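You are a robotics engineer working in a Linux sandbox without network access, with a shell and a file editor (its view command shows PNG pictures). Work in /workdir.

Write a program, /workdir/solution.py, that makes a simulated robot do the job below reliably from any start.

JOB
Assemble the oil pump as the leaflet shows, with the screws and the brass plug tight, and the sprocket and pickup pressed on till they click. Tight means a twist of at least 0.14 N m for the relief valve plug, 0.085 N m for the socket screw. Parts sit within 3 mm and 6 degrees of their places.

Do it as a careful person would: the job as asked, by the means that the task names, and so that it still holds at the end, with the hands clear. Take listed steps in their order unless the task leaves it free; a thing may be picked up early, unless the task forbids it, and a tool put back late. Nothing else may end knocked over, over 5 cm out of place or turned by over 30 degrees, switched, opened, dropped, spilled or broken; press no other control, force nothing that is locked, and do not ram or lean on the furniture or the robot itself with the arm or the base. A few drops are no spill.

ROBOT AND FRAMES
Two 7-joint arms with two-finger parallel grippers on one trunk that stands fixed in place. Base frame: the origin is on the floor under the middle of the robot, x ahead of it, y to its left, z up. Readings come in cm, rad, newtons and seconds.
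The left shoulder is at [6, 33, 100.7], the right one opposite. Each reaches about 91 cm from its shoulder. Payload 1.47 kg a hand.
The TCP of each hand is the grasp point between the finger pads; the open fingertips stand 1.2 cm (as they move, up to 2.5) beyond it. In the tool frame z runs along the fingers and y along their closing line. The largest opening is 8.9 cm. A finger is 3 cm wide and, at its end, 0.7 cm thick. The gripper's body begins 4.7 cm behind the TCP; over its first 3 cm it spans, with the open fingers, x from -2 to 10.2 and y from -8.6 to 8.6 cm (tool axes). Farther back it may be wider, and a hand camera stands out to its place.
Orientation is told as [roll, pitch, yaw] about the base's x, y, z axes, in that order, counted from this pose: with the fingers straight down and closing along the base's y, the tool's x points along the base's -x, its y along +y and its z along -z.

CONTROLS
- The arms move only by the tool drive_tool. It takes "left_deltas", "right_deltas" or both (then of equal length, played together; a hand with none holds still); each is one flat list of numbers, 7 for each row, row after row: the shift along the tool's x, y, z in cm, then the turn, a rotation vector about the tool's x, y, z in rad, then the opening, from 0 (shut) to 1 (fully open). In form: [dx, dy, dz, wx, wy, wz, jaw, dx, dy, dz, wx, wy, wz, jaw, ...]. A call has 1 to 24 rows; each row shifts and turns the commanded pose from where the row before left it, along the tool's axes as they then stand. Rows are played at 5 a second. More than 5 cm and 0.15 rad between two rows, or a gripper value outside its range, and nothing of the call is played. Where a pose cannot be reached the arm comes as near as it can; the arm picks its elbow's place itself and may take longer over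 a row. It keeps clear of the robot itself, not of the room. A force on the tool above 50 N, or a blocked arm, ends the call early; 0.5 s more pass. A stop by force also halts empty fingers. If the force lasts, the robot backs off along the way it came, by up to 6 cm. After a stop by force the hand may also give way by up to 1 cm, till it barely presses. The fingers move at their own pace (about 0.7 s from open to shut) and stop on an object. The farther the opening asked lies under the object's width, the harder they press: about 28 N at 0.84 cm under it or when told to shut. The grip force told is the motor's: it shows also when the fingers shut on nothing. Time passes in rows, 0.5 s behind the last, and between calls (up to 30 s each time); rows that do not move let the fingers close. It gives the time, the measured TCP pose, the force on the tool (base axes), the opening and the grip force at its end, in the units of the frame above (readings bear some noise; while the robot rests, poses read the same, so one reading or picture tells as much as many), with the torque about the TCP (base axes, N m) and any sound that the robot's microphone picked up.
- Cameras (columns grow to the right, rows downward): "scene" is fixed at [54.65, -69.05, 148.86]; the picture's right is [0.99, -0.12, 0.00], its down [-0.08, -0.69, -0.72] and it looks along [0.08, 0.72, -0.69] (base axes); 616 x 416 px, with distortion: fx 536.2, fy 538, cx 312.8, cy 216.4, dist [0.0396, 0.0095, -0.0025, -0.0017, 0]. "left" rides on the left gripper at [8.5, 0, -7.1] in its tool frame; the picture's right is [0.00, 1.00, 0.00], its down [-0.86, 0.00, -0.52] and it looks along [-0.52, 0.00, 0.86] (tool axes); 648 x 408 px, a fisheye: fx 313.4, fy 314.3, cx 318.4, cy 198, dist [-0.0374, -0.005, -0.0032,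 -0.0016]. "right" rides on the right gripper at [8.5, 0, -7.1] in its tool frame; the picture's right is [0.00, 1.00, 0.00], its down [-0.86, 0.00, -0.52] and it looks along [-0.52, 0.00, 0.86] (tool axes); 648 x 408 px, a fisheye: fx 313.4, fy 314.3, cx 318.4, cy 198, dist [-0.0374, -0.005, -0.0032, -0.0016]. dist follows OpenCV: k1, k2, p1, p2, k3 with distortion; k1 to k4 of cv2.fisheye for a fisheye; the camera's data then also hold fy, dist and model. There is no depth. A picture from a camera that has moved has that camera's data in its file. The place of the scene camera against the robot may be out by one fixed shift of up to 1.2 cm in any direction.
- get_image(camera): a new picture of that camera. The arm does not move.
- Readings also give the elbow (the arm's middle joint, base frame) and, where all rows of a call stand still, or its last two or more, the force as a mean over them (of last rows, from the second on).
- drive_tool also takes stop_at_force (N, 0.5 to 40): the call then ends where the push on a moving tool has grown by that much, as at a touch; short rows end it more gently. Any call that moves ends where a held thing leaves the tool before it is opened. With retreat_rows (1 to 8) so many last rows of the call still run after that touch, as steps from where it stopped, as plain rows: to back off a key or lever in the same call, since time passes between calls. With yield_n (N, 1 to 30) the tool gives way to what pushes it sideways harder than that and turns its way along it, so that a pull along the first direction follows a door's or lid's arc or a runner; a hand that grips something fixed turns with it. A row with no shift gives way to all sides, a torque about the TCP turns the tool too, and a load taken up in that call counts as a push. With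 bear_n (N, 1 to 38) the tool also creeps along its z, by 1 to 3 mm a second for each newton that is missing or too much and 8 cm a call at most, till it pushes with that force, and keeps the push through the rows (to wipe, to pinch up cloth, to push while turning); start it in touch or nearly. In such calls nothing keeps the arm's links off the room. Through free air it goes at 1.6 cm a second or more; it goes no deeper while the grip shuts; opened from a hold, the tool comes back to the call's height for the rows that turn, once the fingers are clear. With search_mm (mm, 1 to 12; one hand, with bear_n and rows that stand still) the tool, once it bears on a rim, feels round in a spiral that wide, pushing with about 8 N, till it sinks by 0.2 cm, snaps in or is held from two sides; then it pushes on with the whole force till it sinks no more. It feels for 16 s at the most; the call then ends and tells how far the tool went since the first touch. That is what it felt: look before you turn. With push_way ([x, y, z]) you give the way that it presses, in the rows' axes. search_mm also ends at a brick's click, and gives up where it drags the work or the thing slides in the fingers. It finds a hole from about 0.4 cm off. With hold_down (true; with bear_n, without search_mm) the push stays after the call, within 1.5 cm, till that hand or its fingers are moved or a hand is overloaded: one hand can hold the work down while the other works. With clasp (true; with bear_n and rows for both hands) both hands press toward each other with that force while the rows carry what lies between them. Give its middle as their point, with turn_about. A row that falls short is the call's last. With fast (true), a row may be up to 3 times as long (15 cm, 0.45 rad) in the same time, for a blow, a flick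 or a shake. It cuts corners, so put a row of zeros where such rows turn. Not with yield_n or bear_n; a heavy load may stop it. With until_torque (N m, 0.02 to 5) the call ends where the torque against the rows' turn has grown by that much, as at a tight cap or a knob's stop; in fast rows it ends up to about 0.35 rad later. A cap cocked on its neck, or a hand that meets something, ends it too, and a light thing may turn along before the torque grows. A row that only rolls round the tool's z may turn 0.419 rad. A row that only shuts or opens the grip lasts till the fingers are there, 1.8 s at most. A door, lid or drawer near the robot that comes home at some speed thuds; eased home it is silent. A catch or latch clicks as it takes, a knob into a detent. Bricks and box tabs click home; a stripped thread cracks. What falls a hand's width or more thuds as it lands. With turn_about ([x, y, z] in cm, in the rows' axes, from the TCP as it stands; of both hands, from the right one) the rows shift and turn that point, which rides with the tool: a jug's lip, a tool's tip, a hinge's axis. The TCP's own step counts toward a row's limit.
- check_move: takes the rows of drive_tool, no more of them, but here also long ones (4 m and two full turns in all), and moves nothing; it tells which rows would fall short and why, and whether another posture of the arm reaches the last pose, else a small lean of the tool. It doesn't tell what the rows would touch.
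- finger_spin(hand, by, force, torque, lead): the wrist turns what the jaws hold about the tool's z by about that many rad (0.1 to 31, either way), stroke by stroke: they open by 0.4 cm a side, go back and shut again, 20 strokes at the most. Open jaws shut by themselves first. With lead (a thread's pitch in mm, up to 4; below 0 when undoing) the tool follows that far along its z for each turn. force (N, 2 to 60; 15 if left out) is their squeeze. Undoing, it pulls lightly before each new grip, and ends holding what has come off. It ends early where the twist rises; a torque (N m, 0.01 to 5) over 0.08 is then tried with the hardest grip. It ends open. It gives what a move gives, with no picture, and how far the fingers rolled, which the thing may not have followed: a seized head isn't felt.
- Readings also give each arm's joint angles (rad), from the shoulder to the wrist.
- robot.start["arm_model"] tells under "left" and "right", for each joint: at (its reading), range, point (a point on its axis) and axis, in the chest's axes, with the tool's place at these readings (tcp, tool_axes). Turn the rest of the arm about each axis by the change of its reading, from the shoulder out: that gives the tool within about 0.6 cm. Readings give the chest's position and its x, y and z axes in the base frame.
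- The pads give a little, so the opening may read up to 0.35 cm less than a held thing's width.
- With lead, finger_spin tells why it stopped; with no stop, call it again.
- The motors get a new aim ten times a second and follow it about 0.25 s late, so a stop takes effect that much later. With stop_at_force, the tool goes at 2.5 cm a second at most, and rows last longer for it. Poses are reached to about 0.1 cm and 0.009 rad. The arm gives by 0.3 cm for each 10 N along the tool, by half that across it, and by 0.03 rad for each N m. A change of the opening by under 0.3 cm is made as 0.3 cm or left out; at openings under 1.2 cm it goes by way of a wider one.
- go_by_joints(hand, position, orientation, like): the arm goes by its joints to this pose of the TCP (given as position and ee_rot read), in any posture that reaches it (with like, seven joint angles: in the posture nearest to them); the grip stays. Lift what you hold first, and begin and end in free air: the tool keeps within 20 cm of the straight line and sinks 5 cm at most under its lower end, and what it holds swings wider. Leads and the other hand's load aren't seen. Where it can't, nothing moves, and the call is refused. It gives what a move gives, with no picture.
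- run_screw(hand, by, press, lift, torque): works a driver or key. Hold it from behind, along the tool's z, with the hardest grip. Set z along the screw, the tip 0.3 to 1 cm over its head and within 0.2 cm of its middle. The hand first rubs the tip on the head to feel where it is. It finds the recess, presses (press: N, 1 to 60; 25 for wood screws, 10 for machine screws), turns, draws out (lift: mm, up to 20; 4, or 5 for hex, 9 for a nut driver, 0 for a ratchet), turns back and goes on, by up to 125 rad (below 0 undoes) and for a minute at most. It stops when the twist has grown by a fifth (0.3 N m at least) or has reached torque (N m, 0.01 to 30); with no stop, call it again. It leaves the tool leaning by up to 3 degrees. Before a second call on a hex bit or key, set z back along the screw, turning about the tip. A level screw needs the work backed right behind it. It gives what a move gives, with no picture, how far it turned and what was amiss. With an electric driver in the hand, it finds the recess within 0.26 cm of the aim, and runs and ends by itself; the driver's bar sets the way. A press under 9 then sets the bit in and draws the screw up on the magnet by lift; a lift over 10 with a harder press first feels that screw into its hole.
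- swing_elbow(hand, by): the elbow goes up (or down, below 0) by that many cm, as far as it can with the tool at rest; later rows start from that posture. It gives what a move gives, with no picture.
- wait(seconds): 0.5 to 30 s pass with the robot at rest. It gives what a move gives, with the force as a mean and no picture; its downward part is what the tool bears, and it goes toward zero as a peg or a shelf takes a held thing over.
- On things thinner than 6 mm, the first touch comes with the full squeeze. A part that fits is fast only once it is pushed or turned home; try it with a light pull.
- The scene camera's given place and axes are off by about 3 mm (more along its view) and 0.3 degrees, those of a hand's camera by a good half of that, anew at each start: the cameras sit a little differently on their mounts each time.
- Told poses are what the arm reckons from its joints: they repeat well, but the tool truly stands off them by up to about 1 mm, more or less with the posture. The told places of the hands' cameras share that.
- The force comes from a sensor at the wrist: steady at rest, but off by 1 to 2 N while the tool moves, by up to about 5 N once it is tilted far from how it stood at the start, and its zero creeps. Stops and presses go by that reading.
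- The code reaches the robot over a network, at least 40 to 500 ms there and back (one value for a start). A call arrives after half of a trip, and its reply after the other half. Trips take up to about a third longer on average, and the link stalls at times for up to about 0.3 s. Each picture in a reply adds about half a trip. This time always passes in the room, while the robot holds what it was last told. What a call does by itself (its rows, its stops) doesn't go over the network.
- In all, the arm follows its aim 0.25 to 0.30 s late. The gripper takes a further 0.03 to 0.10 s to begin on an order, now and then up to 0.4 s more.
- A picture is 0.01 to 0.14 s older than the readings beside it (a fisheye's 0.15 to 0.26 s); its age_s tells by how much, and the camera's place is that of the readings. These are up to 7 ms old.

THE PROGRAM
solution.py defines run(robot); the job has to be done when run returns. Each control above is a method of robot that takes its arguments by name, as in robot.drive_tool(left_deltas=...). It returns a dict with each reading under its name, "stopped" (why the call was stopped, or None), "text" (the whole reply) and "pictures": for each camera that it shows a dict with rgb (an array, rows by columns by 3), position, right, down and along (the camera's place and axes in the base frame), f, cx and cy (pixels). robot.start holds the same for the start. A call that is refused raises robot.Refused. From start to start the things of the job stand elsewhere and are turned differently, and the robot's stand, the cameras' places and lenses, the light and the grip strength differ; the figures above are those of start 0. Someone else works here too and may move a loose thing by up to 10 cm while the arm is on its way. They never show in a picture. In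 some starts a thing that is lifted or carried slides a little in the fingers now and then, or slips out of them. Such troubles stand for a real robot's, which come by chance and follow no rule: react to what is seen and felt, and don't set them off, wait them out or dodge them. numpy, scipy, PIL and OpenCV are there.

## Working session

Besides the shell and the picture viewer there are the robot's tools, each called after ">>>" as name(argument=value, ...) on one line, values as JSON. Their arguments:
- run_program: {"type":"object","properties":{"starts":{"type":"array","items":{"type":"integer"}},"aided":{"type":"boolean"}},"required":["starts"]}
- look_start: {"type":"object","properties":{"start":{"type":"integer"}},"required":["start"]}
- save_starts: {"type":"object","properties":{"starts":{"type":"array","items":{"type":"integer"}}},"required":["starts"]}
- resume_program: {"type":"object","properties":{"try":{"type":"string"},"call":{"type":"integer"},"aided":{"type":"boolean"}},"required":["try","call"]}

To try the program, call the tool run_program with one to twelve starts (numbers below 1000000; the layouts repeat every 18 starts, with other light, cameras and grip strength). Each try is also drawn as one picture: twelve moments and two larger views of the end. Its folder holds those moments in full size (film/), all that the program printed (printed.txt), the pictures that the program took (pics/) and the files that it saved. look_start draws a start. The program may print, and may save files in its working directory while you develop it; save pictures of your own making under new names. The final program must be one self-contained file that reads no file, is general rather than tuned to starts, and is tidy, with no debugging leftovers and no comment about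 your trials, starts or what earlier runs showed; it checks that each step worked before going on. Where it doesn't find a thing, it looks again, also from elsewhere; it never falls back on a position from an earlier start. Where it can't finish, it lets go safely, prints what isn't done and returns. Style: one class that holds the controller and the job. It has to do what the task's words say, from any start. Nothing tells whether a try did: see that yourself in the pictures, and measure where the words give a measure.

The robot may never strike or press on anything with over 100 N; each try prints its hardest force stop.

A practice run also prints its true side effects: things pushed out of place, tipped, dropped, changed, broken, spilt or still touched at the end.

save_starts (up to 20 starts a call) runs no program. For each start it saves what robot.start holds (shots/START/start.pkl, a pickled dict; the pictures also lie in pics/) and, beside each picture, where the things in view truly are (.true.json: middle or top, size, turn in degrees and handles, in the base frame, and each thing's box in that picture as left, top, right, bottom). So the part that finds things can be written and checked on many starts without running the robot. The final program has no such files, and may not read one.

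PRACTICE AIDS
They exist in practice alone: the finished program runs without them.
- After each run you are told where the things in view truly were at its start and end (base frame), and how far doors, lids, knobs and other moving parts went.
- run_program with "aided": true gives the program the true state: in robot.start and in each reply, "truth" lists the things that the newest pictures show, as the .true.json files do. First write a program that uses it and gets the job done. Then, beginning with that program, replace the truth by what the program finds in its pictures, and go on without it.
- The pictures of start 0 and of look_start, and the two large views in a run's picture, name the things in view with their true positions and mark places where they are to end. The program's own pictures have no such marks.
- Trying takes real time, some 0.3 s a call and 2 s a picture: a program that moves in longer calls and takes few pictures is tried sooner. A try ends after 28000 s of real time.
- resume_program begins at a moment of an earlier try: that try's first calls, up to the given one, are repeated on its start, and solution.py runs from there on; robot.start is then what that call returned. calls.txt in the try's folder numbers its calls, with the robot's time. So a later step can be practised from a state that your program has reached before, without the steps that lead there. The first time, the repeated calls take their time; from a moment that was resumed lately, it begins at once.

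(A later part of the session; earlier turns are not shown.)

```bash
cd /workdir/dev && sed -n 155,170p p3_job.py && echo ...... && sed -n 420,860p p3_job.py
```

```text
        tcp, tool = self.pose(hand)
        return tcp + tool @ local

    def wrist(self, hand):
        """The last joint's angle, counted clockwise as seen from above."""
        return -SIDE[hand] * self.state[hand + "_joint angles"][6]

    def stance(self, hand):
        """The tool's yaw and lean now; the wrist's angle tells which way round it is wound."""
        tcp, tool = self.pose(hand)
        (yaw, lean), rough = stance(hand, tcp, tool), outward(hand, tcp) - self.wrist(hand)
        return rough + wrap(yaw - rough), lean

    def width(self, hand):
        return self.state[hand + "_grip_width"]

......
            centre, views, poses = at(self.where["housing"], (0.5, 0), 10.0), [], []
            for turn, lean in ((-1.45, 0), (0, 0.55), (1.45, 0)):
                yaw = outward(hand, centre) + SIDE[hand] * turn
                self.travel(hand, aim(centre, yaw, -lean * heading(yaw)))
                views.append(self.look(hand))
                self.locate(views[-1], "housing")
                poses.append(self.where["housing"])
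            values, share = align(lambda x: [(remounted(v, x[4:]), placed(OUTLINES["housing"], x[:4])) for v in views],
                                  np.r_[poses[-1], np.zeros(6)], [1, 1, 1, 0.3] + [0.3] * 3 + [0.005] * 3, (8, 5, 3, 2, 1.5))
            if share > 0.55 and np.ptp(poses, axis=0)[:2].max() < 1.0:
                self.where["housing"], self.bench[hand] = values[:4], values[2]
                self.mount[hand] += values[4:]
                return
        raise RuntimeError(f"the views of the {hand} camera do not agree")

    # ---------------------------------------------------------------- gripping

    def grip(self, hand, name, origin, axes, point, width=None):
        """Shuts the fingers on a point of a part, and notes how the part sits in the hand."""
        held, opening = holding(name, *self.pose(hand), origin, axes, point), self.opening[hand]
        self.set_opening(hand, 0)
        if self.width(hand) < 0.25 or width and not width - 0.35 < self.width(hand) < width + 0.45:
            self.set_opening(hand, opening)
            raise RuntimeError(f"the {hand} hand did not get hold of the {name}")
        self.held[hand] = held

    def let_go(self, hand, opening, rise=3.5):
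        self.held[hand] = None
        self.set_opening(hand, opening)
        self.shift(hand, rise * UP, 1.0)

    def held_frame(self, hand):
        tcp, tool = self.pose(hand)
        return tcp + tool @ self.held[hand].foot, tool @ self.held[hand].axes

    def inspect(self, hand, edges, slack, starts=(np.zeros(6),)):
        """Measures by eye how the held part sits in the hand."""
        held, view = self.held[hand], self.look(hand)
        change, share = max((fit(view, edges, start, slack, self.held_frame(hand)) for start in starts), key=lambda result: result[1])
        if share > 0.4:
            held.foot, held.axes = frame(change, (held.foot, held.axes))

    def bare_wood(self, hand, yaw):
        """An aim that has the held part upright just above a free spot of the bench, far from its edge if that can be."""
        blocks, body = self.blocks(), hand_points(self.width(hand))

        def merit(target):
            return (min(gaps(target.goal - UP, blocks), 3.6) + min(self.room(raised(target, -1.5), body, blocks), 0)
                    + 3 * reaches(hand, target) - 0.02 * np.linalg.norm(target.goal - at(self.work_place, (0, 6))))

        return max((poise(hand, self.held[hand], at(self.work_place, spot, 1.8), yaw)
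                    for spot in product(range(-8, 13, 2), (7.5, 9.5, -7.5))), key=merit)

    def gauge(self, hand, yaw):
        """Measures how far down the held part reaches, by a touch on the bench. The key's tip is also measured by eye,
        and where the key has swung aside in its usual grip, it is set straight with its tip on the bench."""
        held, swung = self.held[hand], None
        self.travel(hand, self.bare_wood(hand, yaw))
        for _ in range(4):
            if self.shift(hand, -2.8 * UP, 0.12, stop_at_force=3):
                raise RuntimeError(f"the {held.name} does not touch the bench")
            held.foot = held.foot - self.height(hand, held.foot) * UP @ self.pose(hand)[1]
            if swung is not None:
                self.shift(hand, -0.4 * UP, 0.2)
                self.shift(hand, self.pose(hand)[1] @ swung, 0.1)
            self.shift(hand, 2.2 * UP, 1.0)
            if held.name != "key":
                return
            view = self.look(hand)
            tip = shaft_end(view, self.point(hand, held.foot))
            held.foot = held.foot if tip is None else (tip - view.tcp) @ view.tool
            swung = np.array([-0.7, 0, 0]) if tip is None else (held.foot - KEY_SEAT) * [0.8, 0.8, 0]
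            if held.axes[2, 2] > -0.99 or np.linalg.norm(swung) < 0.5:
                return

    def take_racked(self, hand, name, turn, across=0.0):
        """Draws the next such part out of its rack, with the hand turned by turn against the rack."""
        if not self.stock[name]:
            raise RuntimeError(f"there is no {name} in the {RACK_OF[name]}")
        rack, (_, height, width), spot = RACK_OF[name], GRIPS[name], self.stock[name][0]
        local = [across, 0, fingertip(width)]

        def target(z):
            pose = self.where[rack]
            return aim(at(pose, spot, HOLE_FLOOR[rack] + z), in_range(hand, pose, pose[3] + turn), local=local)

        self.opening[hand] = 5.5
        self.approach(hand, rack, lambda: target(tallness(name) + 2.0))
        if name != "key":
            self.set_opening(hand, width + 0.9)
        self.stock[name].pop(0)
        self.last_place = target(0).goal
        self.descend(hand, target(height))
        self.settle(hand, target(height).goal, local, 0.08)
        self.grip(hand, name, target(0).goal, spin(self.where[rack][3] if name == "key" else target(0).yaw), target(height).goal, width)
        self.shift(hand, 0.5 * UP, 0.25)
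        self.shift(hand, (tallness(rack) + 0.5) * UP, 0.6)

    def plan_grip(self, hand, name):
        """The aim for gripping a loose part: in reach, upright if it can be, and with most room."""
        (axis, height, width), pose = GRIPS[name], self.where[name]
        goal, others, body, plans = at(pose, axis, height), self.blocks([name]), hand_points(width + 1.2), []
        if name == "cover":
            others.append(solid(name, pose)[2])
        for turn in np.arange(10) * TOOTH_PITCH if name == "idler gear" else np.arange(24) * PI / 12:
            yaw = in_range(hand, goal, pose[3] + turn)
            aside = abs(yaw - outward(hand, goal))
            for tilt in np.radians([0, 15, 25, 32, 38]):
                plan = aim(goal + UP * 0.7 * np.sin(tilt), yaw, -tilt * heading(yaw), [-0.8 * (tilt > 0), 0, fingertip(width)])
                if aside < (0.7 if tilt else 2.6) and max(stretch(hand, plan.tcp + [[0, 0, 0], [0, 0, 7]], plan.tool)) < MAX_STRETCH:
                    plan.ready = tilt == 0 and (name != "cover" or abs(turn - PI) < 0.01)
                    room = gaps(plan.tcp + body @ plan.tool.T, others).min()
                    plans.append((min(room, 0.7) + 0.3 * plan.ready - 0.5 * tilt - 0.05 * abs(aside - (0 if tilt else 1.7)), plan))
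        if not plans:
            raise RuntimeError(f"the {name} is out of reach")
        return max(plans, key=lambda plan: plan[0])[1]

    def take_loose(self, name):
        """Grips a part that lies on the bench; gives the hand, and whether the grip will do for fitting it."""
        hand, width = nearer_hand(self.where[name]), GRIPS[name][2]
        hand = other(hand) if self.held[hand] else hand
        self.opening[hand] = 6.5
        self.approach(hand, name, lambda: raised(self.plan_grip(hand, name), 3.5))
        plan = self.plan_grip(hand, name)
        self.opening[hand] = width + 1.2
        self.travel(hand, raised(plan, 2.5), [name])
        self.settle(hand, plan.goal + 2.5 * UP, plan.local)
        pose = self.where.pop(name)
        self.last_place = pose[:3]
        self.descend(hand, plan)
        self.grip(hand, name, pose[:3], spin(plan.yaw + wrap(pose[3] - plan.yaw, SYMMETRY.get(name, 2 * PI))), plan.goal, width)
        return hand, plan.ready

    def free_spot(self, hand):
        """The nearest free pose for the held part at which the hand reaches it upright, with as little turning as may be."""
        held, others, (origin, axes) = self.held[hand], self.blocks(), self.held_frame(hand)
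        (axis, _, width), now = GRIPS[held.name], np.arctan2(axes[1, 0], axes[0, 0])
        spots = np.stack(np.meshgrid(np.arange(self.work_place[0] - 2.5, 80, 0.5), np.arange(-22, 30, 0.5), [self.bench[hand]]), -1)
        body = hand_points(width + 1.2)
        for yaw in sorted(now + np.arange(-6, 6) * PI / 6,
                          key=lambda yaw: abs(yaw - now) + 9 * (held.name == "cover" and abs(wrap(yaw + PI / 2)) > 0.8)):
            pose = np.array([0, 0, 0, yaw])
            near = spots[stretch(hand, spots + at(pose, axis, 10.0), attitude(0)) < MAX_STRETCH - 1.0]
            room = gaps(near[:, None] + footprint(held.name, pose), others + self.work_room(held.name)).min(1)
            for spot in near[np.argsort(np.linalg.norm(near - origin, axis=1) - 10 * np.minimum(room, 2.2))[:600]]:
                target = poise(hand, held, spot, yaw)
                if reaches(hand, target) and self.room(target, body, others) > 0.1 and self.room(raised(target, 0.6), body, others) > 0.6:
                    return np.append(spot, yaw)
        raise RuntimeError(f"there is no room to put the {held.name} down")

    def set_aside(self, hand):
        """Puts the held loose part down flat, out of the way and in easy reach."""
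        name, pose = self.held[hand].name, self.free_spot(hand)
        self.travel(hand, poise(hand, self.held[hand], pose[:3] + 0.7 * UP, pose[3]))
        self.shift(hand, -1.0 * UP, 0.1, stop_at_force=4)
        self.where[name] = pose
        self.let_go(hand, self.width(hand) + 1.2)
        self.spot(hand, name)

    def fetch(self, name):
        """Lifts a loose part, after setting it down nearer if it is out of easy reach; gives the hand."""
        for _ in range(3):
            hand, ready = self.take_loose(name)
            if ready:
                self.shift(hand, 3.0 * UP, 0.6)
                self.inspect(hand, OUTLINES[name], [0.3, 0.2, 0.2, 0.1, 0.02, 0.05] if name == "cover" else [0.2, 0.03, 0.03, 0.1, 0, 0])
                return hand
            self.set_aside(hand)
        raise RuntimeError(f"there is no room to grip the {name}")

    # ---------------------------------------------------------------- the housing

    def strayed(self, distance, angle):
        off = self.where["housing"] - self.work_place
        return np.hypot(*off[:2]) > distance or abs(wrap(off[3])) > angle

    def work_room(self, name):
        """The room that a loose part has to leave to the housing and to the hands that move or steady it."""
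        start, goal = self.where["housing"], self.work_place
        lane = [np.r_[start[:3] + s * (goal - start)[:3], start[3]] for s in np.linspace(0, 1, 12)] + [goal]
        room = [block for pose in lane for block in solid("housing", pose)]
        room += [(pose, (1.6, 5.3), 0, 0, DECK) for pose in (lane[0], lane[-2], goal)]
        if name != "idler gear" and not self.has("plug"):
            room.append((np.append(at(goal, (-5.0, 0)), goal[3]), (3.0, 7.0), 0.5, 0, DECK))
        return room

    def clear_lane(self):
        """Takes the loose parts out of the housing's way to the work place."""
        for _ in range(5):
            blocking = [name for name in LOOSE if name in self.where
                        and gaps(footprint(name, self.where[name]), self.work_room(name)).min() < 0.5]
            if not blocking:
                return
            self.set_aside(self.take_loose(blocking[0])[0])

    def body_grip(self, hand):
        pose = self.where["housing"]
        return aim(at(pose, (0, 0), 1.7), in_range(hand, pose, pose[3], PI), local=[0, 0, fingertip(6.8)])

    def drag_housing(self, hand):
        """Slides the housing nearer by its tower, with the hand leant outwards."""
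        def target(z):
            pose = self.where["housing"]
            yaw = outward(hand, at(pose, TOWER_AXIS))
            yaw += 0.6 * wrap(pose[3] - PI / 2 - yaw, PI)
            return aim(at(pose, TOWER_AXIS, z), yaw, -0.35 * heading(yaw), [-0.6, 0, fingertip(2.6)])

        self.opening[hand] = 6.5
        self.approach(hand, "housing", lambda: target(TOWER_TOP + 2.5))
        self.set_opening(hand, 3.8)
        grip = target(DECK + 0.65)
        self.descend(hand, grip)
        self.set_opening(hand, 0)
        way = (at(self.work_place, TOWER_AXIS) - grip.goal) * [1, 1, 0]
        self.shift(hand, way, 0.7, stop_at_force=30)
        self.where["housing"] = self.where["housing"] + np.append((self.point(hand, grip.local) - grip.goal)[:2], [0, 0])
        self.let_go(hand, 4.5, 4.0)

    def bring_housing(self, hand):
        """Sets the housing between the racks, where both hands reach it upright."""
        for _ in range(4):
            self.clear_lane()
            if stretch(hand, self.body_grip(hand).tcp + 6 * UP, attitude(0)) > MAX_STRETCH:
                self.drag_housing(hand)
            self.opening[hand] = FULL_OPEN
            self.approach(hand, "housing", lambda: raised(self.body_grip(hand), 5.3))
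            if not self.strayed(1.0, 0.1):
                return
            grip, pose = self.body_grip(hand), self.where["housing"]
            if stretch(hand, grip.tcp, grip.tool) > MAX_STRETCH:
                continue
            self.descend(hand, grip)
            self.set_opening(hand, 0)
            self.shift(hand, 0.4 * UP)
            self.follow(hand, [aim(at(self.work_place, (0, 0), 2.1), grip.yaw + wrap(self.work_place[3] - pose[3]), local=grip.local)], 1.0)
            self.shift(hand, -0.6 * UP, 0.1, stop_at_force=6)
            self.where["housing"] = self.work_place
            self.let_go(hand, FULL_OPEN, 5.3)
        raise RuntimeError("the housing does not get to the work place")

    def hold_housing(self):
        """Grips the housing's end from the side with the left hand, low enough for the right to work above."""
        def target(back=0.0, z=1.9):
            pose = self.where["housing"]
            return aim(at(pose, (-3.3 - back, 0), z), in_range("left", pose, pose[3] + PI), 0.96 * heading(pose[3]), [0, 0, fingertip(6.8)])

        self.opening["left"] = FULL_OPEN
        self.approach("left", "housing", lambda: target(1.5, 6.4), fitting=True)
        if not self.follow("left", [target()], 0.5, stop_at_force=10):
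            raise RuntimeError("the left hand met something on its way to the housing")
        self.set_opening("left", 0)
        self.busy = None

    # ---------------------------------------------------------------- parts that got away

    def strays(self):
        """The parts that are not in a rack, at a known place on the bench, in a hand or in the pump."""
        return [name for name in GRIPS if (len(RACKS[RACK_OF[name]][name]) - len(self.stock[name]) if name in RACK_OF
                                           else name not in self.where) > self.has(name)]

    def hole_blocks(self):
        return [(np.append(at(self.where[rack], spot), 0), (0, 0), radius, HOLE_FLOOR[rack], tallness(rack))
                for rack in RACKS for spot, radius in self.vacant(rack)]

    def relief(self, centre):
        """A function that gives the height of whatever is known to lie below points near centre."""
        grid = level_grid(centre, 15, 0.1, np.mean(list(self.bench.values())))
        heights = grid[..., 2].copy()
        for block in self.blocks():
            heights = np.where(beside(grid, block) < 0.01, np.maximum(heights, block[0][2] + block[4]), heights)
        for block in self.hole_blocks():
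            heights[beside(grid, block) < 0.15] = block[0][2] + block[3]

        def ground(points):
            cells = np.clip(np.rint((points - grid[0, 0])[..., :2] / 0.1).astype(int), 0, len(grid) - 1)
            return heights[cells[..., 0], cells[..., 1]]
        return ground

    def look_round(self, name, place, distance, span):
        """Looks at a place from three sides, and gives the best fit of a part within span of it."""
        hand, masks = nearer_hand(place), []
        known = self.hole_blocks() + [block for thing, pose in self.where.items() for block in self.solids(thing, pose)[thing in RACKS:]]
        self.opening[hand] = FULL_OPEN
        for turn in (-2.0, 0, 2.0):
            yaw = outward(hand, place)
            views = [aim(place, yaw + turn, -lean * heading(yaw), [-3.0, 0, distance]) for lean in (0, 0.2, 0.4, 0.6)]
            self.travel(hand, next((view for view in views if reaches(hand, view)), views[-1]), hover=True)
            masks.append(strangers(self.look(hand), name, known))
        starts = seeds(masks, name, place, span, int(span / 3) + 1)
        if name in RACK_OF and np.linalg.norm((self.home_place(name) - place)[:2]) < span:
            starts.append(self.home_place(name))
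        return max((silhouette_fit(masks, name, start, self.relief(start)) for start in starts), key=lambda part: part.merit,
                   default=SimpleNamespace(merit=0))

    def find_stray(self, name):
        """Looks for a part round the place where it was last, then over the whole bench, and each time from close by
        at what may be it. Gives None if it is not to be seen."""
        for x, y in [self.last_place[:2]] + sorted(product((57, 71), (-21, 0, 20)), key=lambda xy: np.linalg.norm(xy - self.last_place[:2])):
            part = self.look_round(name, np.array([x, y, BENCH_GUESS + 1]), 17, 16)
            if part.merit > 0.35:
                part = self.look_round(name, part.middle, 9, 3.0)
                if part.merit > (0.35 if self.at_home(part) else 0.48):
                    self.last_place = part.middle
                    return part
        return None

    def room(self, target, points, blocks):
        """How much room these points of the tool have, at an aim, from the blocks and from the bench."""
        points = target.tcp + points @ target.tool.T
        points = points[points[:, 2] < BENCH_GUESS + 12.5]
        return min(gaps(points, blocks).min(initial=9), points[:, 2].min(initial=99) - np.mean(list(self.bench.values())))

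    def home(self, name):
        """The hole of its rack that a part goes back to."""
        return RACKS[RACK_OF[name]][name][-len(self.stock[name]) - 1]

    def home_place(self, name):
        rack = RACK_OF[name]
        return at(self.where[rack], self.home(name), HOLE_FLOOR[rack] + tallness(name) / 2)

    def at_home(self, part):
        """Whether a part that got away stands in its hole of the rack."""
        return (part.merit > 0 and part.name in RACK_OF and abs(part.axes[2, 2]) > 0.94
                and np.linalg.norm((part.middle - self.home_place(part.name))[:2]) < 0.3 + 0.05 * tallness(part.name))

    def restock(self, name):
        self.stock[name].insert(0, self.home(name))

    def way_home(self, hand, held, opening):
        """The turn and depth with which a part that is held like this goes best into its rack, if there are any."""
        rack, body, blocks, ways = RACK_OF[held.name], hand_points(opening), self.blocks(), []
        pose, deepest = self.where[rack], tallness(rack) - HOLE_FLOOR[rack] - 0.05
        for turn in np.add.outer([0, PI], [0, 0.2, -0.2, 0.45, -0.45]).ravel() if held.name == "key" else np.arange(24) * PI / 12:
            target = poise(hand, held, at(pose, self.home(held.name), tallness(rack)), pose[3] + turn)
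            if reaches(hand, target, 0, FULL_STRETCH):
                depth = min(deepest, max((depth for depth in (0.2, 0.35, 0.55, 0.75, 1.5, 2.5, deepest)
                                          if self.room(raised(target, -depth), body, blocks) > 0.05), default=-9))
                aside = self.room(raised(target, 0.8), body, blocks)
                if depth > 0:
                    askew = abs(wrap(turn, PI)) + abs(wrap(turn)) / 3 if held.name == "key" else 0
                    ways.append((min(depth, 1.5) + min(aside, 0.7) - 0.1 * askew - 0.02 * abs(target.yaw - outward(hand, pose)),
                                 turn, depth))
        return max(ways)[1:] if ways else None

    def plan_pick(self, hand, part):
        """The best aim for gripping a fallen part. A grip with which it can be stood up comes first; failing that,
        one that gets it out into the open, and turned over if it is upside down."""
        name, blocks, own, plans = part.name, self.blocks(), solid(part.name, np.zeros(4)), []
        axis, height, width = GRIPS[name]
        ends, ups = [(part.origin, part.axes)], np.array([attitude(0, (-pitch, 0))[2] for pitch in PITCHES])
        if name in REVERSIBLE:
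            ends.append((part.origin + tallness(name) * part.axes[:, 2], part.axes * [1, -1, -1]))

        def fits(plan, rise):
            return (self.room(raised(plan, rise), plan.body, blocks) > 0.03
                    and gaps((plan.body + rise * plan.tool[2] - plan.held.foot) @ plan.held.axes, own).min() > 0.1)

        def open_from_above(plans):
            return (plan for plan in plans if all(fits(plan, rise) for rise in np.arange(0.6, 4, 0.6)))

        for (origin, axes), turn in product(ends, np.arange(24) * PI / 12):
            yaw = in_range(hand, origin, np.arctan2(axes[1, 2], axes[0, 2]) + turn)
            closing, goal = attitude(yaw)[:, 1], part.middle
            askew, span = closing @ axes[:, 2], 2 * abs((skin(name) @ axes.T + origin - goal) @ closing).max()
            square = abs(askew) < 0.1 and axes[2, 2] > -0.5
            if name == "key":
                sides = abs(closing @ axes[:, :2])
                square, height, width = square and sides.max() > 0.9, 9.25, (1.6, 7.1)[sides.argmax()]
            if square:
                goal, span = origin + axes @ np.append(axis, height + 0.35), width
                axes = Rotation.from_rotvec(askew * np.cross(closing, axes[:, 2])).as_matrix() @ axes
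                origin = goal - axes @ np.append(axis, height + 0.35)
            if span + 0.9 > FULL_OPEN:
                continue
            body = hand_points(span + 0.9)
            for pitch, across, depth in product(PITCHES, (0, 0.7, -0.7, 1.05, -1.05, 1.25, -1.25), (0.3, 0.45, 0.7)):
                plan = aim(goal, yaw, -pitch * heading(yaw), [across, 0, fingertip(span) - depth])
                plan.held, plan.opening = holding(name, plan.tcp, plan.tool, origin, axes, goal), span + 0.9
                plan.body, plan.frame, plan.proper = body, (origin, axes), square and plan.held.axes[2, 2] < -0.28
                plan.merit = (0.6 * min(1.5 - abs(across), depth, 0.6) - 0.15 * abs(pitch) - 0.6 * abs(askew * (1 - askew ** 2))
                              + min((ups @ plan.held.axes[:, 2]).max(), 0.9 if name in LOOSE else 0.1)
                              - 0.02 * abs(across) - 0.1 * span + self.random.normal(0, 0.01))
                if reaches(hand, plan) and fits(plan, 0):
                    plan.merit += min(self.room(raised(plan, 0.4), body, blocks), 0.4)
                    plans.append(plan)
        proper = sorted((plan for plan in plans if plan.proper), key=lambda plan: 0.3 * plan.held.axes[2, 2] - plan.merit)
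        for plan in islice(open_from_above(proper), 40):
            if name not in RACK_OF or self.way_home(hand, plan.held, plan.opening):
                return plan
        for plan in plans:
            plan.proper = False
        return next(open_from_above(sorted(plans, key=lambda plan: -plan.merit)), None)

    def pick(self, hand, part, plan):
        """Grips a fallen part as planned and lifts it."""
        above = part.middle[2] + np.ptp(skin(part.name) @ part.axes[2]) / 2 + 1.8 - plan.goal[2]
        self.opening[hand] = plan.opening
        self.travel(hand, raised(plan, above))
        self.follow(hand, [raised(plan, 0.6)], 0.4, stop_at_force=8)
        if self.point(hand, plan.local)[2] > plan.goal[2] + 0.9:
            raise RuntimeError(f"the {hand} hand met something on its way to the {part.name}")
        self.settle(hand, plan.goal + 0.6 * UP, plan.local)
        self.shift(hand, (plan.goal - self.point(hand, plan.local)) * UP, 0.12, stop_at_force=4)
        self.grip(hand, part.name, *plan.frame, plan.goal)
        self.shift(hand, unit(UP + plan.frame[1][:, 2] * (plan.frame[1][2, 2] > 0.4)), 0.25)
        self.shift(hand, (3.5 if part.name == "key" else 1.0) * UP, 0.6)

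    def lay_down(self, hand, opening):
        """Puts the held part down in the free strip along the bench's front edge: a loose part flat, a racked one
        on its side with its foot pointing away from the robot."""
        held, body, blocks, options = self.held[hand], hand_points(opening), self.blocks(), []
        load, side = held.foot + skin(held.name) @ held.axes.T, 1 if RACK_OF.get(held.name, "pin rack") == "pin rack" else -1
        middle = (load.min(0) + load.max(0)) / 2
        for y, turn, pitch in product((8, 13, 0), np.arange(-10, 11) * PI / 12, PITCHES):
            place = np.array([BENCH_EDGE + 3.5 + tallness(held.name) / 2, side * y, self.bench[hand]])
            yaw = outward(hand, place) + turn
            target = aim(place, yaw, -pitch * heading(yaw), middle)
            target = raised(target, 0.1 - ((np.vstack([load, body]) - middle) @ target.tool[2]).min())
            axis, points = target.tool @ held.axes[:, 2], target.tcp + load @ target.tool.T
            if reaches(hand, target) and self.room(target, body, blocks) > 0.05:
                upright = abs(axis[2]) if held.name in REVERSIBLE else axis[2]
                wish = 4 * upright if held.name in LOOSE else -2 * abs(upright - 0.1) - 0.5 * axis[0]
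                space = min(gaps(points, blocks).min(), points[:, 0].min() - BENCH_EDGE, 2.5)
                options.append((wish + space - 0.3 * abs(pitch) - 0.01 * abs(y - 8) - 0.01 * abs(turn), target))
        if not options:
            raise RuntimeError(f"there is no room to put the {held.name} down")
        target = max(options, key=lambda option: option[0])[1]
        self.travel(hand, raised(target, 1.2))
        self.shift(hand, -1.3 * UP, 0.12, stop_at_force=3)
        self.last_place = target.goal
        self.let_go(hand, self.width(hand) + 0.9, 5.0)

    def put_back(self, hand):
        """Stands the held part in its rack or flat on the bench, or else lays it down to be gripped in a better way."""
        name, opening = self.held[hand].name, self.width(hand) + 0.8
        if name in LOOSE:
            return self.set_aside(hand)
        rack, way = RACK_OF[name], self.way_home(hand, self.held[hand], opening)
        if not way:
            return self.lay_down(hand, opening)
        if name == "key":
```

```bash
cd /workdir/dev && sed -n 860,1276p p3_job.py
```

```text
        if name == "key":
            self.gauge(hand, self.where[rack][3] + way[0])
        self.last_place = self.home_place(name)
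        self.insert(hand, self.home(name), tallness(rack), way[1], way[0], min(way[1] - 0.25, 0.6 * way[1], 1.2), rack)
        self.let_go(hand, opening, tallness(name) / 3 + 2.5)
        if way[1] > 0.5:
            self.restock(name)

    def recover(self, name):
        """Finds a part that got away, and handles it till it stands in its rack or lies flat on the bench. One that is
        not to be seen may have dropped into the hole that it was over; the step that needs it will feel for it there."""
        part = self.find_stray(name)
        if not part:
            hole, self.last_hole = self.last_hole, None
            if hole and name in TOPS and np.linalg.norm((self.last_place - at(self.where["housing"], hole))[:2]) < 2.5:
                return self.fitted.append((name, hole, TOPS[name] - tallness(name)))
            return self.restock(name) if name in RACK_OF else self.survey([name])
        if self.at_home(part):
            return self.restock(name)
        upright = abs(part.axes[2, 2]) if name in REVERSIBLE else part.axes[2, 2]
        if name in LOOSE and upright > 0.995 and (skin(name) @ part.axes[2]).min() + part.origin[2] < BENCH_GUESS + 0.5:
            self.where[name] = np.r_[part.origin[:2], BENCH_GUESS, np.arctan2(part.axes[1, 0], part.axes[0, 0])]
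            return self.spot(nearer_hand(part.origin), name)
        first = nearer_hand(self.home_place(name) if name in RACK_OF else part.origin)
        for hand in (first, other(first)):
            plan = self.plan_pick(hand, part)
            if plan:
                self.pick(hand, part, plan)
                return self.put_back(hand) if plan.proper else self.lay_down(hand, plan.opening)
        raise RuntimeError(f"the {name} lies where no hand gets at it")

    def lift_hands(self):
        """Takes both hands up out of the work; a hand that has no part opens first."""
        self.call("wait", seconds=0.5)
        for hand in ("right", "left"):
            if self.held[hand]:
                self.shift(hand, 3.5 * UP, 0.4)
            elif self.pose(hand)[0][2] < BENCH_GUESS + 15:
                self.let_go(hand, self.opening[hand] or min(self.width(hand) + 1.5, FULL_OPEN), 5.0)

    def empty_hands(self):
        for hand in SIDE:
            if self.held[hand]:
                try:
                    self.put_back(hand)
                except RuntimeError:
                    if self.held[hand]:
                        self.shift(hand, 2.0 * UP, 0.4)
                        self.lay_down(hand, self.width(hand) + 0.8)

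    def withdraw(self):
        self.lift_hands()
        self.empty_hands()
        for hand in SIDE:
            self.rest(hand)

    def regroup(self):
        """Brings the bench and the arms back into a known state after a step has gone wrong."""
        self.lift_hands()
        self.wake()
        if self.work_place is None:
            return self.where.clear()
        self.survey([name for name in ("housing", *RACKS) if name not in self.where])
        self.spot(nearer_hand(self.where["housing"]), "housing", anew=True)
        for name in LOOSE:
            if name in self.where:
                self.glance(nearer_hand(self.where[name]), name)
        self.empty_hands()
        self.wake()
        for _ in range(6):
            for name in self.strays():
                self.recover(name)
                self.wake()
        if self.strays():
            raise RuntimeError(f"the {self.strays()[0]} does not get back to its place")
        self.clear_lane()

    # ---------------------------------------------------------------- fitting

    def height(self, hand, local, thing="housing"):
        return self.point(hand, local)[2] - self.where[thing][2]

    def insert(self, hand, hole, mouth, depth, turn=0.0, lodged=None, thing="housing"):
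        """Lowers the held part's foot by depth from the height mouth into a hole of a thing, or onto a shaft.
        Where it does not go in by lodged, it is lifted and tried again a little to the side."""
        held, lodged = self.held[hand], depth / 2 if lodged is None else lodged

        def target(z, tries=0):
            pose = self.where[thing]
            aside = 0.085 * np.sqrt(tries) * heading(2.4 * tries)
            return poise(hand, held, at(pose, hole + aside, z), pose[3] + turn)

        def entered():
            return mouth - self.height(hand, held.foot, thing)

        self.last_hole = hole if thing == "housing" else None
        for count in (5, 20):
            if thing == "housing":
                self.approach(hand, thing, lambda: target(max(mouth, DECK) + 1.0), fitting=True)
            else:
                self.travel(hand, target(mouth + 1.0))
            floor = self.where[thing][2] + mouth - depth + 0.1
            for tries in range(count):
                self.shift(hand, target(mouth + 0.3, tries).goal - self.point(hand, held.foot), 0.4, stop_at_force=8)
                self.settle(hand, target(mouth + 0.3, tries).goal, held.foot)
                self.shift(hand, (entered() - depth) * UP, 0.15, stop_at_force=4)
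                if entered() < lodged:
                    self.press(hand, held.foot, 9 if thing == "housing" else 4, floor, wiggle=0.14)
                if entered() >= lodged:
                    if entered() < depth - 0.2 and thing == "housing":
                        self.press(hand, held.foot, 14, floor)
                    return
                self.shift(hand, (entered() + 0.3) * UP, 0.3)
            if count < 10 and (held.name == "key" or abs(held.axes[2, 2]) > 0.9):
                self.gauge(hand, self.where[thing][3] + turn)
        raise RuntimeError(f"the {held.name} does not go into its place")

    def leave(self, hand, hole, opening):
        """Lets go of the part that has been fitted."""
        held = self.held[hand]
        dragged = (self.point(hand, held.foot) - at(self.where["housing"], hole))[:2]
        if np.linalg.norm(dragged) > 0.3:
            self.where["housing"] = self.where["housing"] + np.append(dragged, [0, 0])
        self.fitted.append((held.name, hole, TOPS[held.name] - tallness(held.name)))
        self.last_hole = None
        self.shift(hand, 0.1 * UP)
        self.let_go(hand, opening)

    def push_home(self, hand, hole, top, limit, across=0.0, thing="housing"):
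        """Pushes on a fitted part with the shut fingertips; gives how far its top stands above the height top."""
        def target():
            pose = self.where[thing]
            return aim(at(pose, hole, top + 1.6), in_range(hand, pose, pose[3]), local=local)

        local = np.array([across, 0, fingertip(0)])
        if np.linalg.norm(self.point(hand, local) - target().goal) > 9:
            self.opening[hand] = FULL_OPEN
            self.approach(hand, thing, lambda: raised(target(), 4.0 if thing == "housing" else 0))
        self.opening[hand] = 0
        self.travel(hand, target())
        if not self.shift(hand, -2.1 * UP, 0.15, stop_at_force=4) and limit:
            self.press(hand, local, limit, self.where[thing][2] + top - 0.4)
        excess = self.height(hand, local, thing) - top
        self.shift(hand, 2.0 * UP)
        return excess

    def check_seat(self, hand, excess):
        """Takes the part that was fitted last for not fitted if it stands off its seat; one that is stuck too
        high is gripped again."""
        if abs(excess) < 0.3:
            return
        name, hole, z = self.fitted.pop()
        pose, (axis, height, width) = self.where["housing"], GRIPS[name]
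        self.last_place = origin = at(pose, hole, z + excess)
        if excess > 0:
            target = aim(at(np.append(origin, pose[3]), axis, height), in_range(hand, pose, pose[3]), local=[0, 0, fingertip(width)])
            self.set_opening(hand, width + 0.9)
            self.descend(hand, target)
            self.grip(hand, name, origin, spin(pose[3]), target.goal, width)
            self.shift(hand, 1.0 * UP, 0.2)
        raise RuntimeError(f"the {name} stands {excess:+.1f} cm off its seat")

    def set_up(self):
        middle = (self.where["pin rack"] + self.where["screw rack"]) / 2
        self.work_place = np.array([middle[0] - 1.5, middle[1] + 1.35, middle[2], -PI / 2])
        self.bring_housing("right")
        for hand in ("right", "left"):
            self.calibrate(hand)

    def fit_spindle(self):
        if not self.has("spindle"):
            self.take_racked("left", "spindle", -PI / 2, -1.0)
            self.insert("left", IDLER_AXIS, FLOOR, 0.8)
            self.leave("left", IDLER_AXIS, 1.55)
        self.check_seat("left", self.push_home("left", IDLER_AXIS, TOPS["spindle"], 0, -1.0))

    def fit_idler(self):
        hand = "left"
        if not self.has("idler gear"):
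            hand = self.fetch("idler gear")
            self.insert(hand, IDLER_AXIS, DECK, 1.1)
            self.leave(hand, IDLER_AXIS, 4.6)
        self.check_seat(hand, self.push_home(hand, IDLER_AXIS, DECK, 6, -1.0))

    def fit_drive_gear(self):
        if not self.has("drive gear"):
            self.take_racked("left", "drive gear", -PI / 2)
            self.shift("left", 1.0 * UP)
            self.inspect("left", gear_teeth((0, 0), 3.0), [0.15, 0.03, 0.03, 0.2, 0, 0],
                         [[0, 0, 0, turn, 0, 0] for turn in (0, TOOTH_PITCH / 3, -TOOTH_PITCH / 3)])
            self.insert("left", DRIVE_AXIS, DECK - 0.8, 2.1, TOOTH_PITCH / 2, lodged=1.7)
            self.leave("left", DRIVE_AXIS, 2.2)
        self.check_seat("left", self.push_home("left", DRIVE_AXIS, SHAFT_TOP, 12))

    def fit_dowel(self, hole):
        across = -0.85 if hole[0] > 0 else 0.0
        if not self.has("dowel", hole):
            self.take_racked("left", "dowel", -PI / 2, across)
            self.insert("left", hole, DECK, 0.8, lodged=0.22)
            self.leave("left", hole, 1.4)
        self.check_seat("left", self.push_home("left", hole, TOPS["dowel"], 42, 1.3 * across))

    def fit_in_tower(self, name, depth):
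        if not self.has(name):
            self.take_racked("left", name, -PI / 2)
            self.insert("left", TOWER_AXIS, TOWER_TOP, depth)
            self.leave("left", TOWER_AXIS, 1.9)
        if self.push_home("left", TOWER_AXIS, TOWER_TOP, 8) > 0.3:
            raise RuntimeError(f"the {name} is stuck in the tower's mouth")

    def fit_plug(self):
        def over_plug(z):
            pose = self.where["housing"]
            return aim(at(pose, TOWER_AXIS, PLUG_TOP + z), outward("right", pose), local=[0, 0, fingertip(2.4)])

        self.hold_housing()
        if self.has("plug"):
            self.opening["right"] = 4.0
            self.approach("right", "housing", lambda: over_plug(2.5))
            self.descend("right", over_plug(-0.9))
        else:
            self.take_racked("right", "plug", -2 * PI / 3)
            self.insert("right", TOWER_AXIS, TOWER_TOP, 0.1, -PI / 2, lodged=-0.7)
            self.fitted.append(("plug", TOWER_AXIS, PLUG_TOP - 2.1))
            self.held["right"] = None
        for _ in range(3):
            self.call("finger_spin", hand="right", by=22, force=15, torque=0.06, lead=2.0)
            if self.state["stopped"]:
                break
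        self.set_opening("right", 0)
        tight = self.width("right") > 2.0 and self.twist("right", np.zeros(3), PLUG_TWIST)
        self.let_go("right", 3.6)
        self.rest("right")
        self.let_go("left", FULL_OPEN, 7.0)
        excess = self.push_home("left", TOWER_AXIS, PLUG_TOP, 0)
        if not tight and abs(excess) > 0.4:
            self.check_seat("left", excess)
        if not tight or abs(excess) > 0.3:
            raise RuntimeError("the plug is not tight on its seat")

    def lower_cover(self, hand):
        def target(back, z):
            pose = self.where["housing"]
            return poise(hand, held, at(pose, (-back, 0), z), pose[3])

        held, self.last_hole = self.held[hand], (0, 0)
        for _ in range(3):
            self.approach(hand, "housing", lambda: target(9.0, SHAFT_TOP + 0.9), fitting=True)
            self.inspect(hand, OUTLINES["cover"], [0.3, 0.1, 0.2, 0.1, 0.02, 0.05])
            self.follow(hand, [target(0, SHAFT_TOP + 0.9), target(0, SHAFT_TOP + 0.3)], 2.0, stop_at_force=15)
            bore = held.foot + held.axes @ np.append(DRIVE_AXIS, 0)
            self.settle(hand, at(self.where["housing"], DRIVE_AXIS, SHAFT_TOP + 0.3), bore)
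            for _ in range(4):
                self.shift(hand, (DECK - self.height(hand, bore)) * UP, 0.15, stop_at_force=4)
                if self.height(hand, bore) > DECK + 0.15:
                    self.press(hand, bore, 10, self.where["housing"][2] + DECK + 0.1)
            if self.height(hand, bore) < DECK + 0.6:
                self.leave(hand, (0, 0), 3.2)
                return self.shift(hand, 2.0 * UP)
            self.shift(hand, (SHAFT_TOP + 0.9 - self.height(hand, bore)) * UP, 0.3)
        raise RuntimeError("the cover does not go over the shaft and the dowels")

    def fit_cover(self):
        hand = "left"
        if not self.has("cover"):
            hand = self.fetch("cover")
            self.lower_cover(hand)
        if abs(self.push_home(hand, (1.7, 1.0), DECK + LID, 20)) > 0.3:
            raise RuntimeError("the cover does not lie flat on the housing")

    def set_screw(self, hole):
        if not self.has("screw", hole):
            self.take_racked("right", "screw", PI, -0.8 * np.sign(hole[1]))
            self.insert("right", hole, DECK + LID, 0.85, -PI / 2)
            self.leave("right", hole, 1.5)
        self.check_seat("right", self.push_home("right", hole, SCREW_TOP, 0, -0.8 * np.sign(hole[0])))

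    def run_down(self, hole):
        """Spins a screw down its thread, with the shut fingertips pressed on its head, for as long as it sinks."""
        hand, local, tops = "right", np.array([0, 0, fingertip(0)]), [SCREW_TOP]

        def target(z):
            place = at(self.where["housing"], hole, z)
            return aim(place, outward(hand, place) + 2.4, local=local)

        self.opening[hand] = FULL_OPEN
        self.approach(hand, "housing", lambda: target(SCREW_TOP + 4.5), fitting=True)
        self.opening[hand] = 0
        self.travel(hand, target(SCREW_TOP + 1.6))
        while len(tops) < 4 or DECK + LID < tops[-1] < tops[-3] - 0.07:
            self.roll(hand, [(-STROKE / 2 - self.wrist(hand)) / 14] * 14 + [0], local)
            self.settle(hand, target(tops[-1] + 0.3).goal, local)
            self.roll(hand, [0] * 5 + [STROKE / 15] * 15 + [0], local, bear_n=4.5)
            tops.append(self.height(hand, local))
            self.shift(hand, 0.9 * UP, 0.5)
        if abs(tops[-1] - HEAD_TOP) > 0.3:
            raise RuntimeError("the screw does not run down onto the cover")

    def ready_key(self, hand):
        """Has the key in the hand with its tip measured. One that has slid far out of the fingers is taken anew."""
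        for _ in range(4):
            if not self.held[hand]:
                self.take_racked(hand, "key", -PI / 2, KEY_SEAT[0])
            self.gauge(hand, self.where["key block"][3])
            if self.held[hand].foot[2] < KEY_SEAT[2] + 0.9:
                return
            self.put_back(hand)
        raise RuntimeError("the key does not stay in the fingers")

    def tighten_screw(self, hole):
        """Sets the key on a screw, each time a little more aside, and turns till it has dropped in and the twist is there."""
        hand, height = "right", HEAD_TOP

        def target():
            place = at(self.where["housing"], hole + aside, SCREW_TOP + 0.4)
            return aim(place, outward(hand, place) + 1.6, local=tip)

        for tries in range(16):
            if not self.held[hand] or tries % 4 == 3 or abs(height - HEAD_TOP) > 0.3:
                self.ready_key(hand)
            tip, aside = self.held[hand].foot, self.key_aside + 0.11 * np.sqrt(tries % 8) * heading(2.4 * tries)
            self.approach(hand, "housing", target, fitting=True)
            self.settle(hand, target().goal - 0.4 * UP, tip)
            free = self.roll(hand, [0] * 4 + [0.15] * 16 + [0], tip, bear_n=4, until_torque=0.06)
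            height = self.height(hand, tip)
            tight = not free and self.twist(hand, tip, SCREW_TWIST)
            self.shift(hand, (1.4 + max(DECK + LID - height, 0)) * UP, 0.4)
            if tight:
                self.key_aside = aside
                return
        raise RuntimeError("the screw does not get tight")

    def return_key(self):
        if self.held["right"]:
            self.put_back("right")
        if self.stock["key"] and abs(self.push_home("right", (0, 0), HOLE_FLOOR["key block"] + tallness("key"), 0,
                                                    thing="key block")) > 0.4:
            self.stock["key"].pop()
        if not self.stock["key"]:
            raise RuntimeError("the key is not in its block")

    def snap_home(self, hand, name, hole):
        """Presses a part on till it has clicked."""
        for _ in range(2):
            if self.snaps or self.push_home(hand, hole, TOPS[name], 46) > 0.5:
                break
        if not self.snaps:
            self.check_seat(hand, self.push_home(hand, hole, TOPS[name], 0) - 0.2)
            raise RuntimeError(f"the {name} has not clicked home")

    def fit_sprocket(self):
        hand = "right"
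        if not self.has("sprocket"):
            hand, self.snaps = self.fetch("sprocket"), 0
            self.insert(hand, DRIVE_AXIS, SHAFT_TOP, 1.05, -PI / 2)
            self.leave(hand, DRIVE_AXIS, 3.2)
        self.snap_home(hand, "sprocket", DRIVE_AXIS)

    def fit_pickup(self):
        if not self.has("pickup"):
            self.take_racked("right", "pickup", PI)
            self.snaps = 0
            self.insert("right", PICKUP_AXIS, DECK + 1.6, 1.15, -PI / 2)
            self.leave("right", PICKUP_AXIS, 4.3)
        self.snap_home("right", "pickup", PICKUP_AXIS)

    def wake(self):
        """Unwinds each empty arm into the posture from which the whole bench is in easy reach."""
        for hand in ("right", "left"):
            if not self.held[hand]:
                if self.pose(hand)[0][2] < 95:
                    self.rest(hand)
                self.call("go_by_joints", hand=hand, position=[45.0, 28.0 * SIDE[hand], 100.0], orientation=[0.0, 0.0, PI],
                          like=REST_JOINTS)

    def steps(self):
        return [("ready the arms", self.wake), ("find the parts", self.survey), ("set up the housing", self.set_up),
                ("fit the spindle", self.fit_spindle), ("fit the idler gear", self.fit_idler),
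                ("fit the drive gear", self.fit_drive_gear),
                *[(f"fit dowel {k + 1}", partial(self.fit_dowel, hole)) for k, hole in enumerate(DOWEL_HOLES)],
                ("fit the plunger", partial(self.fit_in_tower, "plunger", 0.95)),
                ("fit the spring", partial(self.fit_in_tower, "spring", 1.1)),
                ("screw in the plug", self.fit_plug), ("fit the cover", self.fit_cover),
                *[(f"set screw {k + 1}", partial(self.set_screw, hole)) for k, hole in enumerate(SCREW_HOLES)],
                *[(f"run down screw {k + 1}", partial(self.run_down, hole)) for k, hole in enumerate(SCREW_HOLES)],
                *[(f"tighten screw {k + 1}", partial(self.tighten_screw, hole)) for k, hole in enumerate(SCREW_HOLES)],
                ("put the key back", self.return_key),
                ("press on the sprocket", self.fit_sprocket), ("press in the pickup", self.fit_pickup),
                ("take the hands clear", self.withdraw)]

    def attempt(self, title, step):
        """Does a step, and after a mishap puts things in order and does it again; tells whether it is done."""
        for tries in range(6):
            try:
                if tries:
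                    self.regroup()
                step()
                return True
            except (RuntimeError, self.robot.Refused) as mishap:
                print(f"{title}: {mishap}")
        return False

    def work(self):
        steps = self.steps()
        while steps and self.attempt(*steps[0]):
            steps.pop(0)
        if not steps:
            return print("The pump is assembled.")
        try:
            self.withdraw()
        except (RuntimeError, self.robot.Refused) as mishap:
            print(f"letting go: {mishap}")
        print("Not done: " + "; ".join(title for title, _ in steps))


def run(robot):
    PumpAssembly(robot).work()
```

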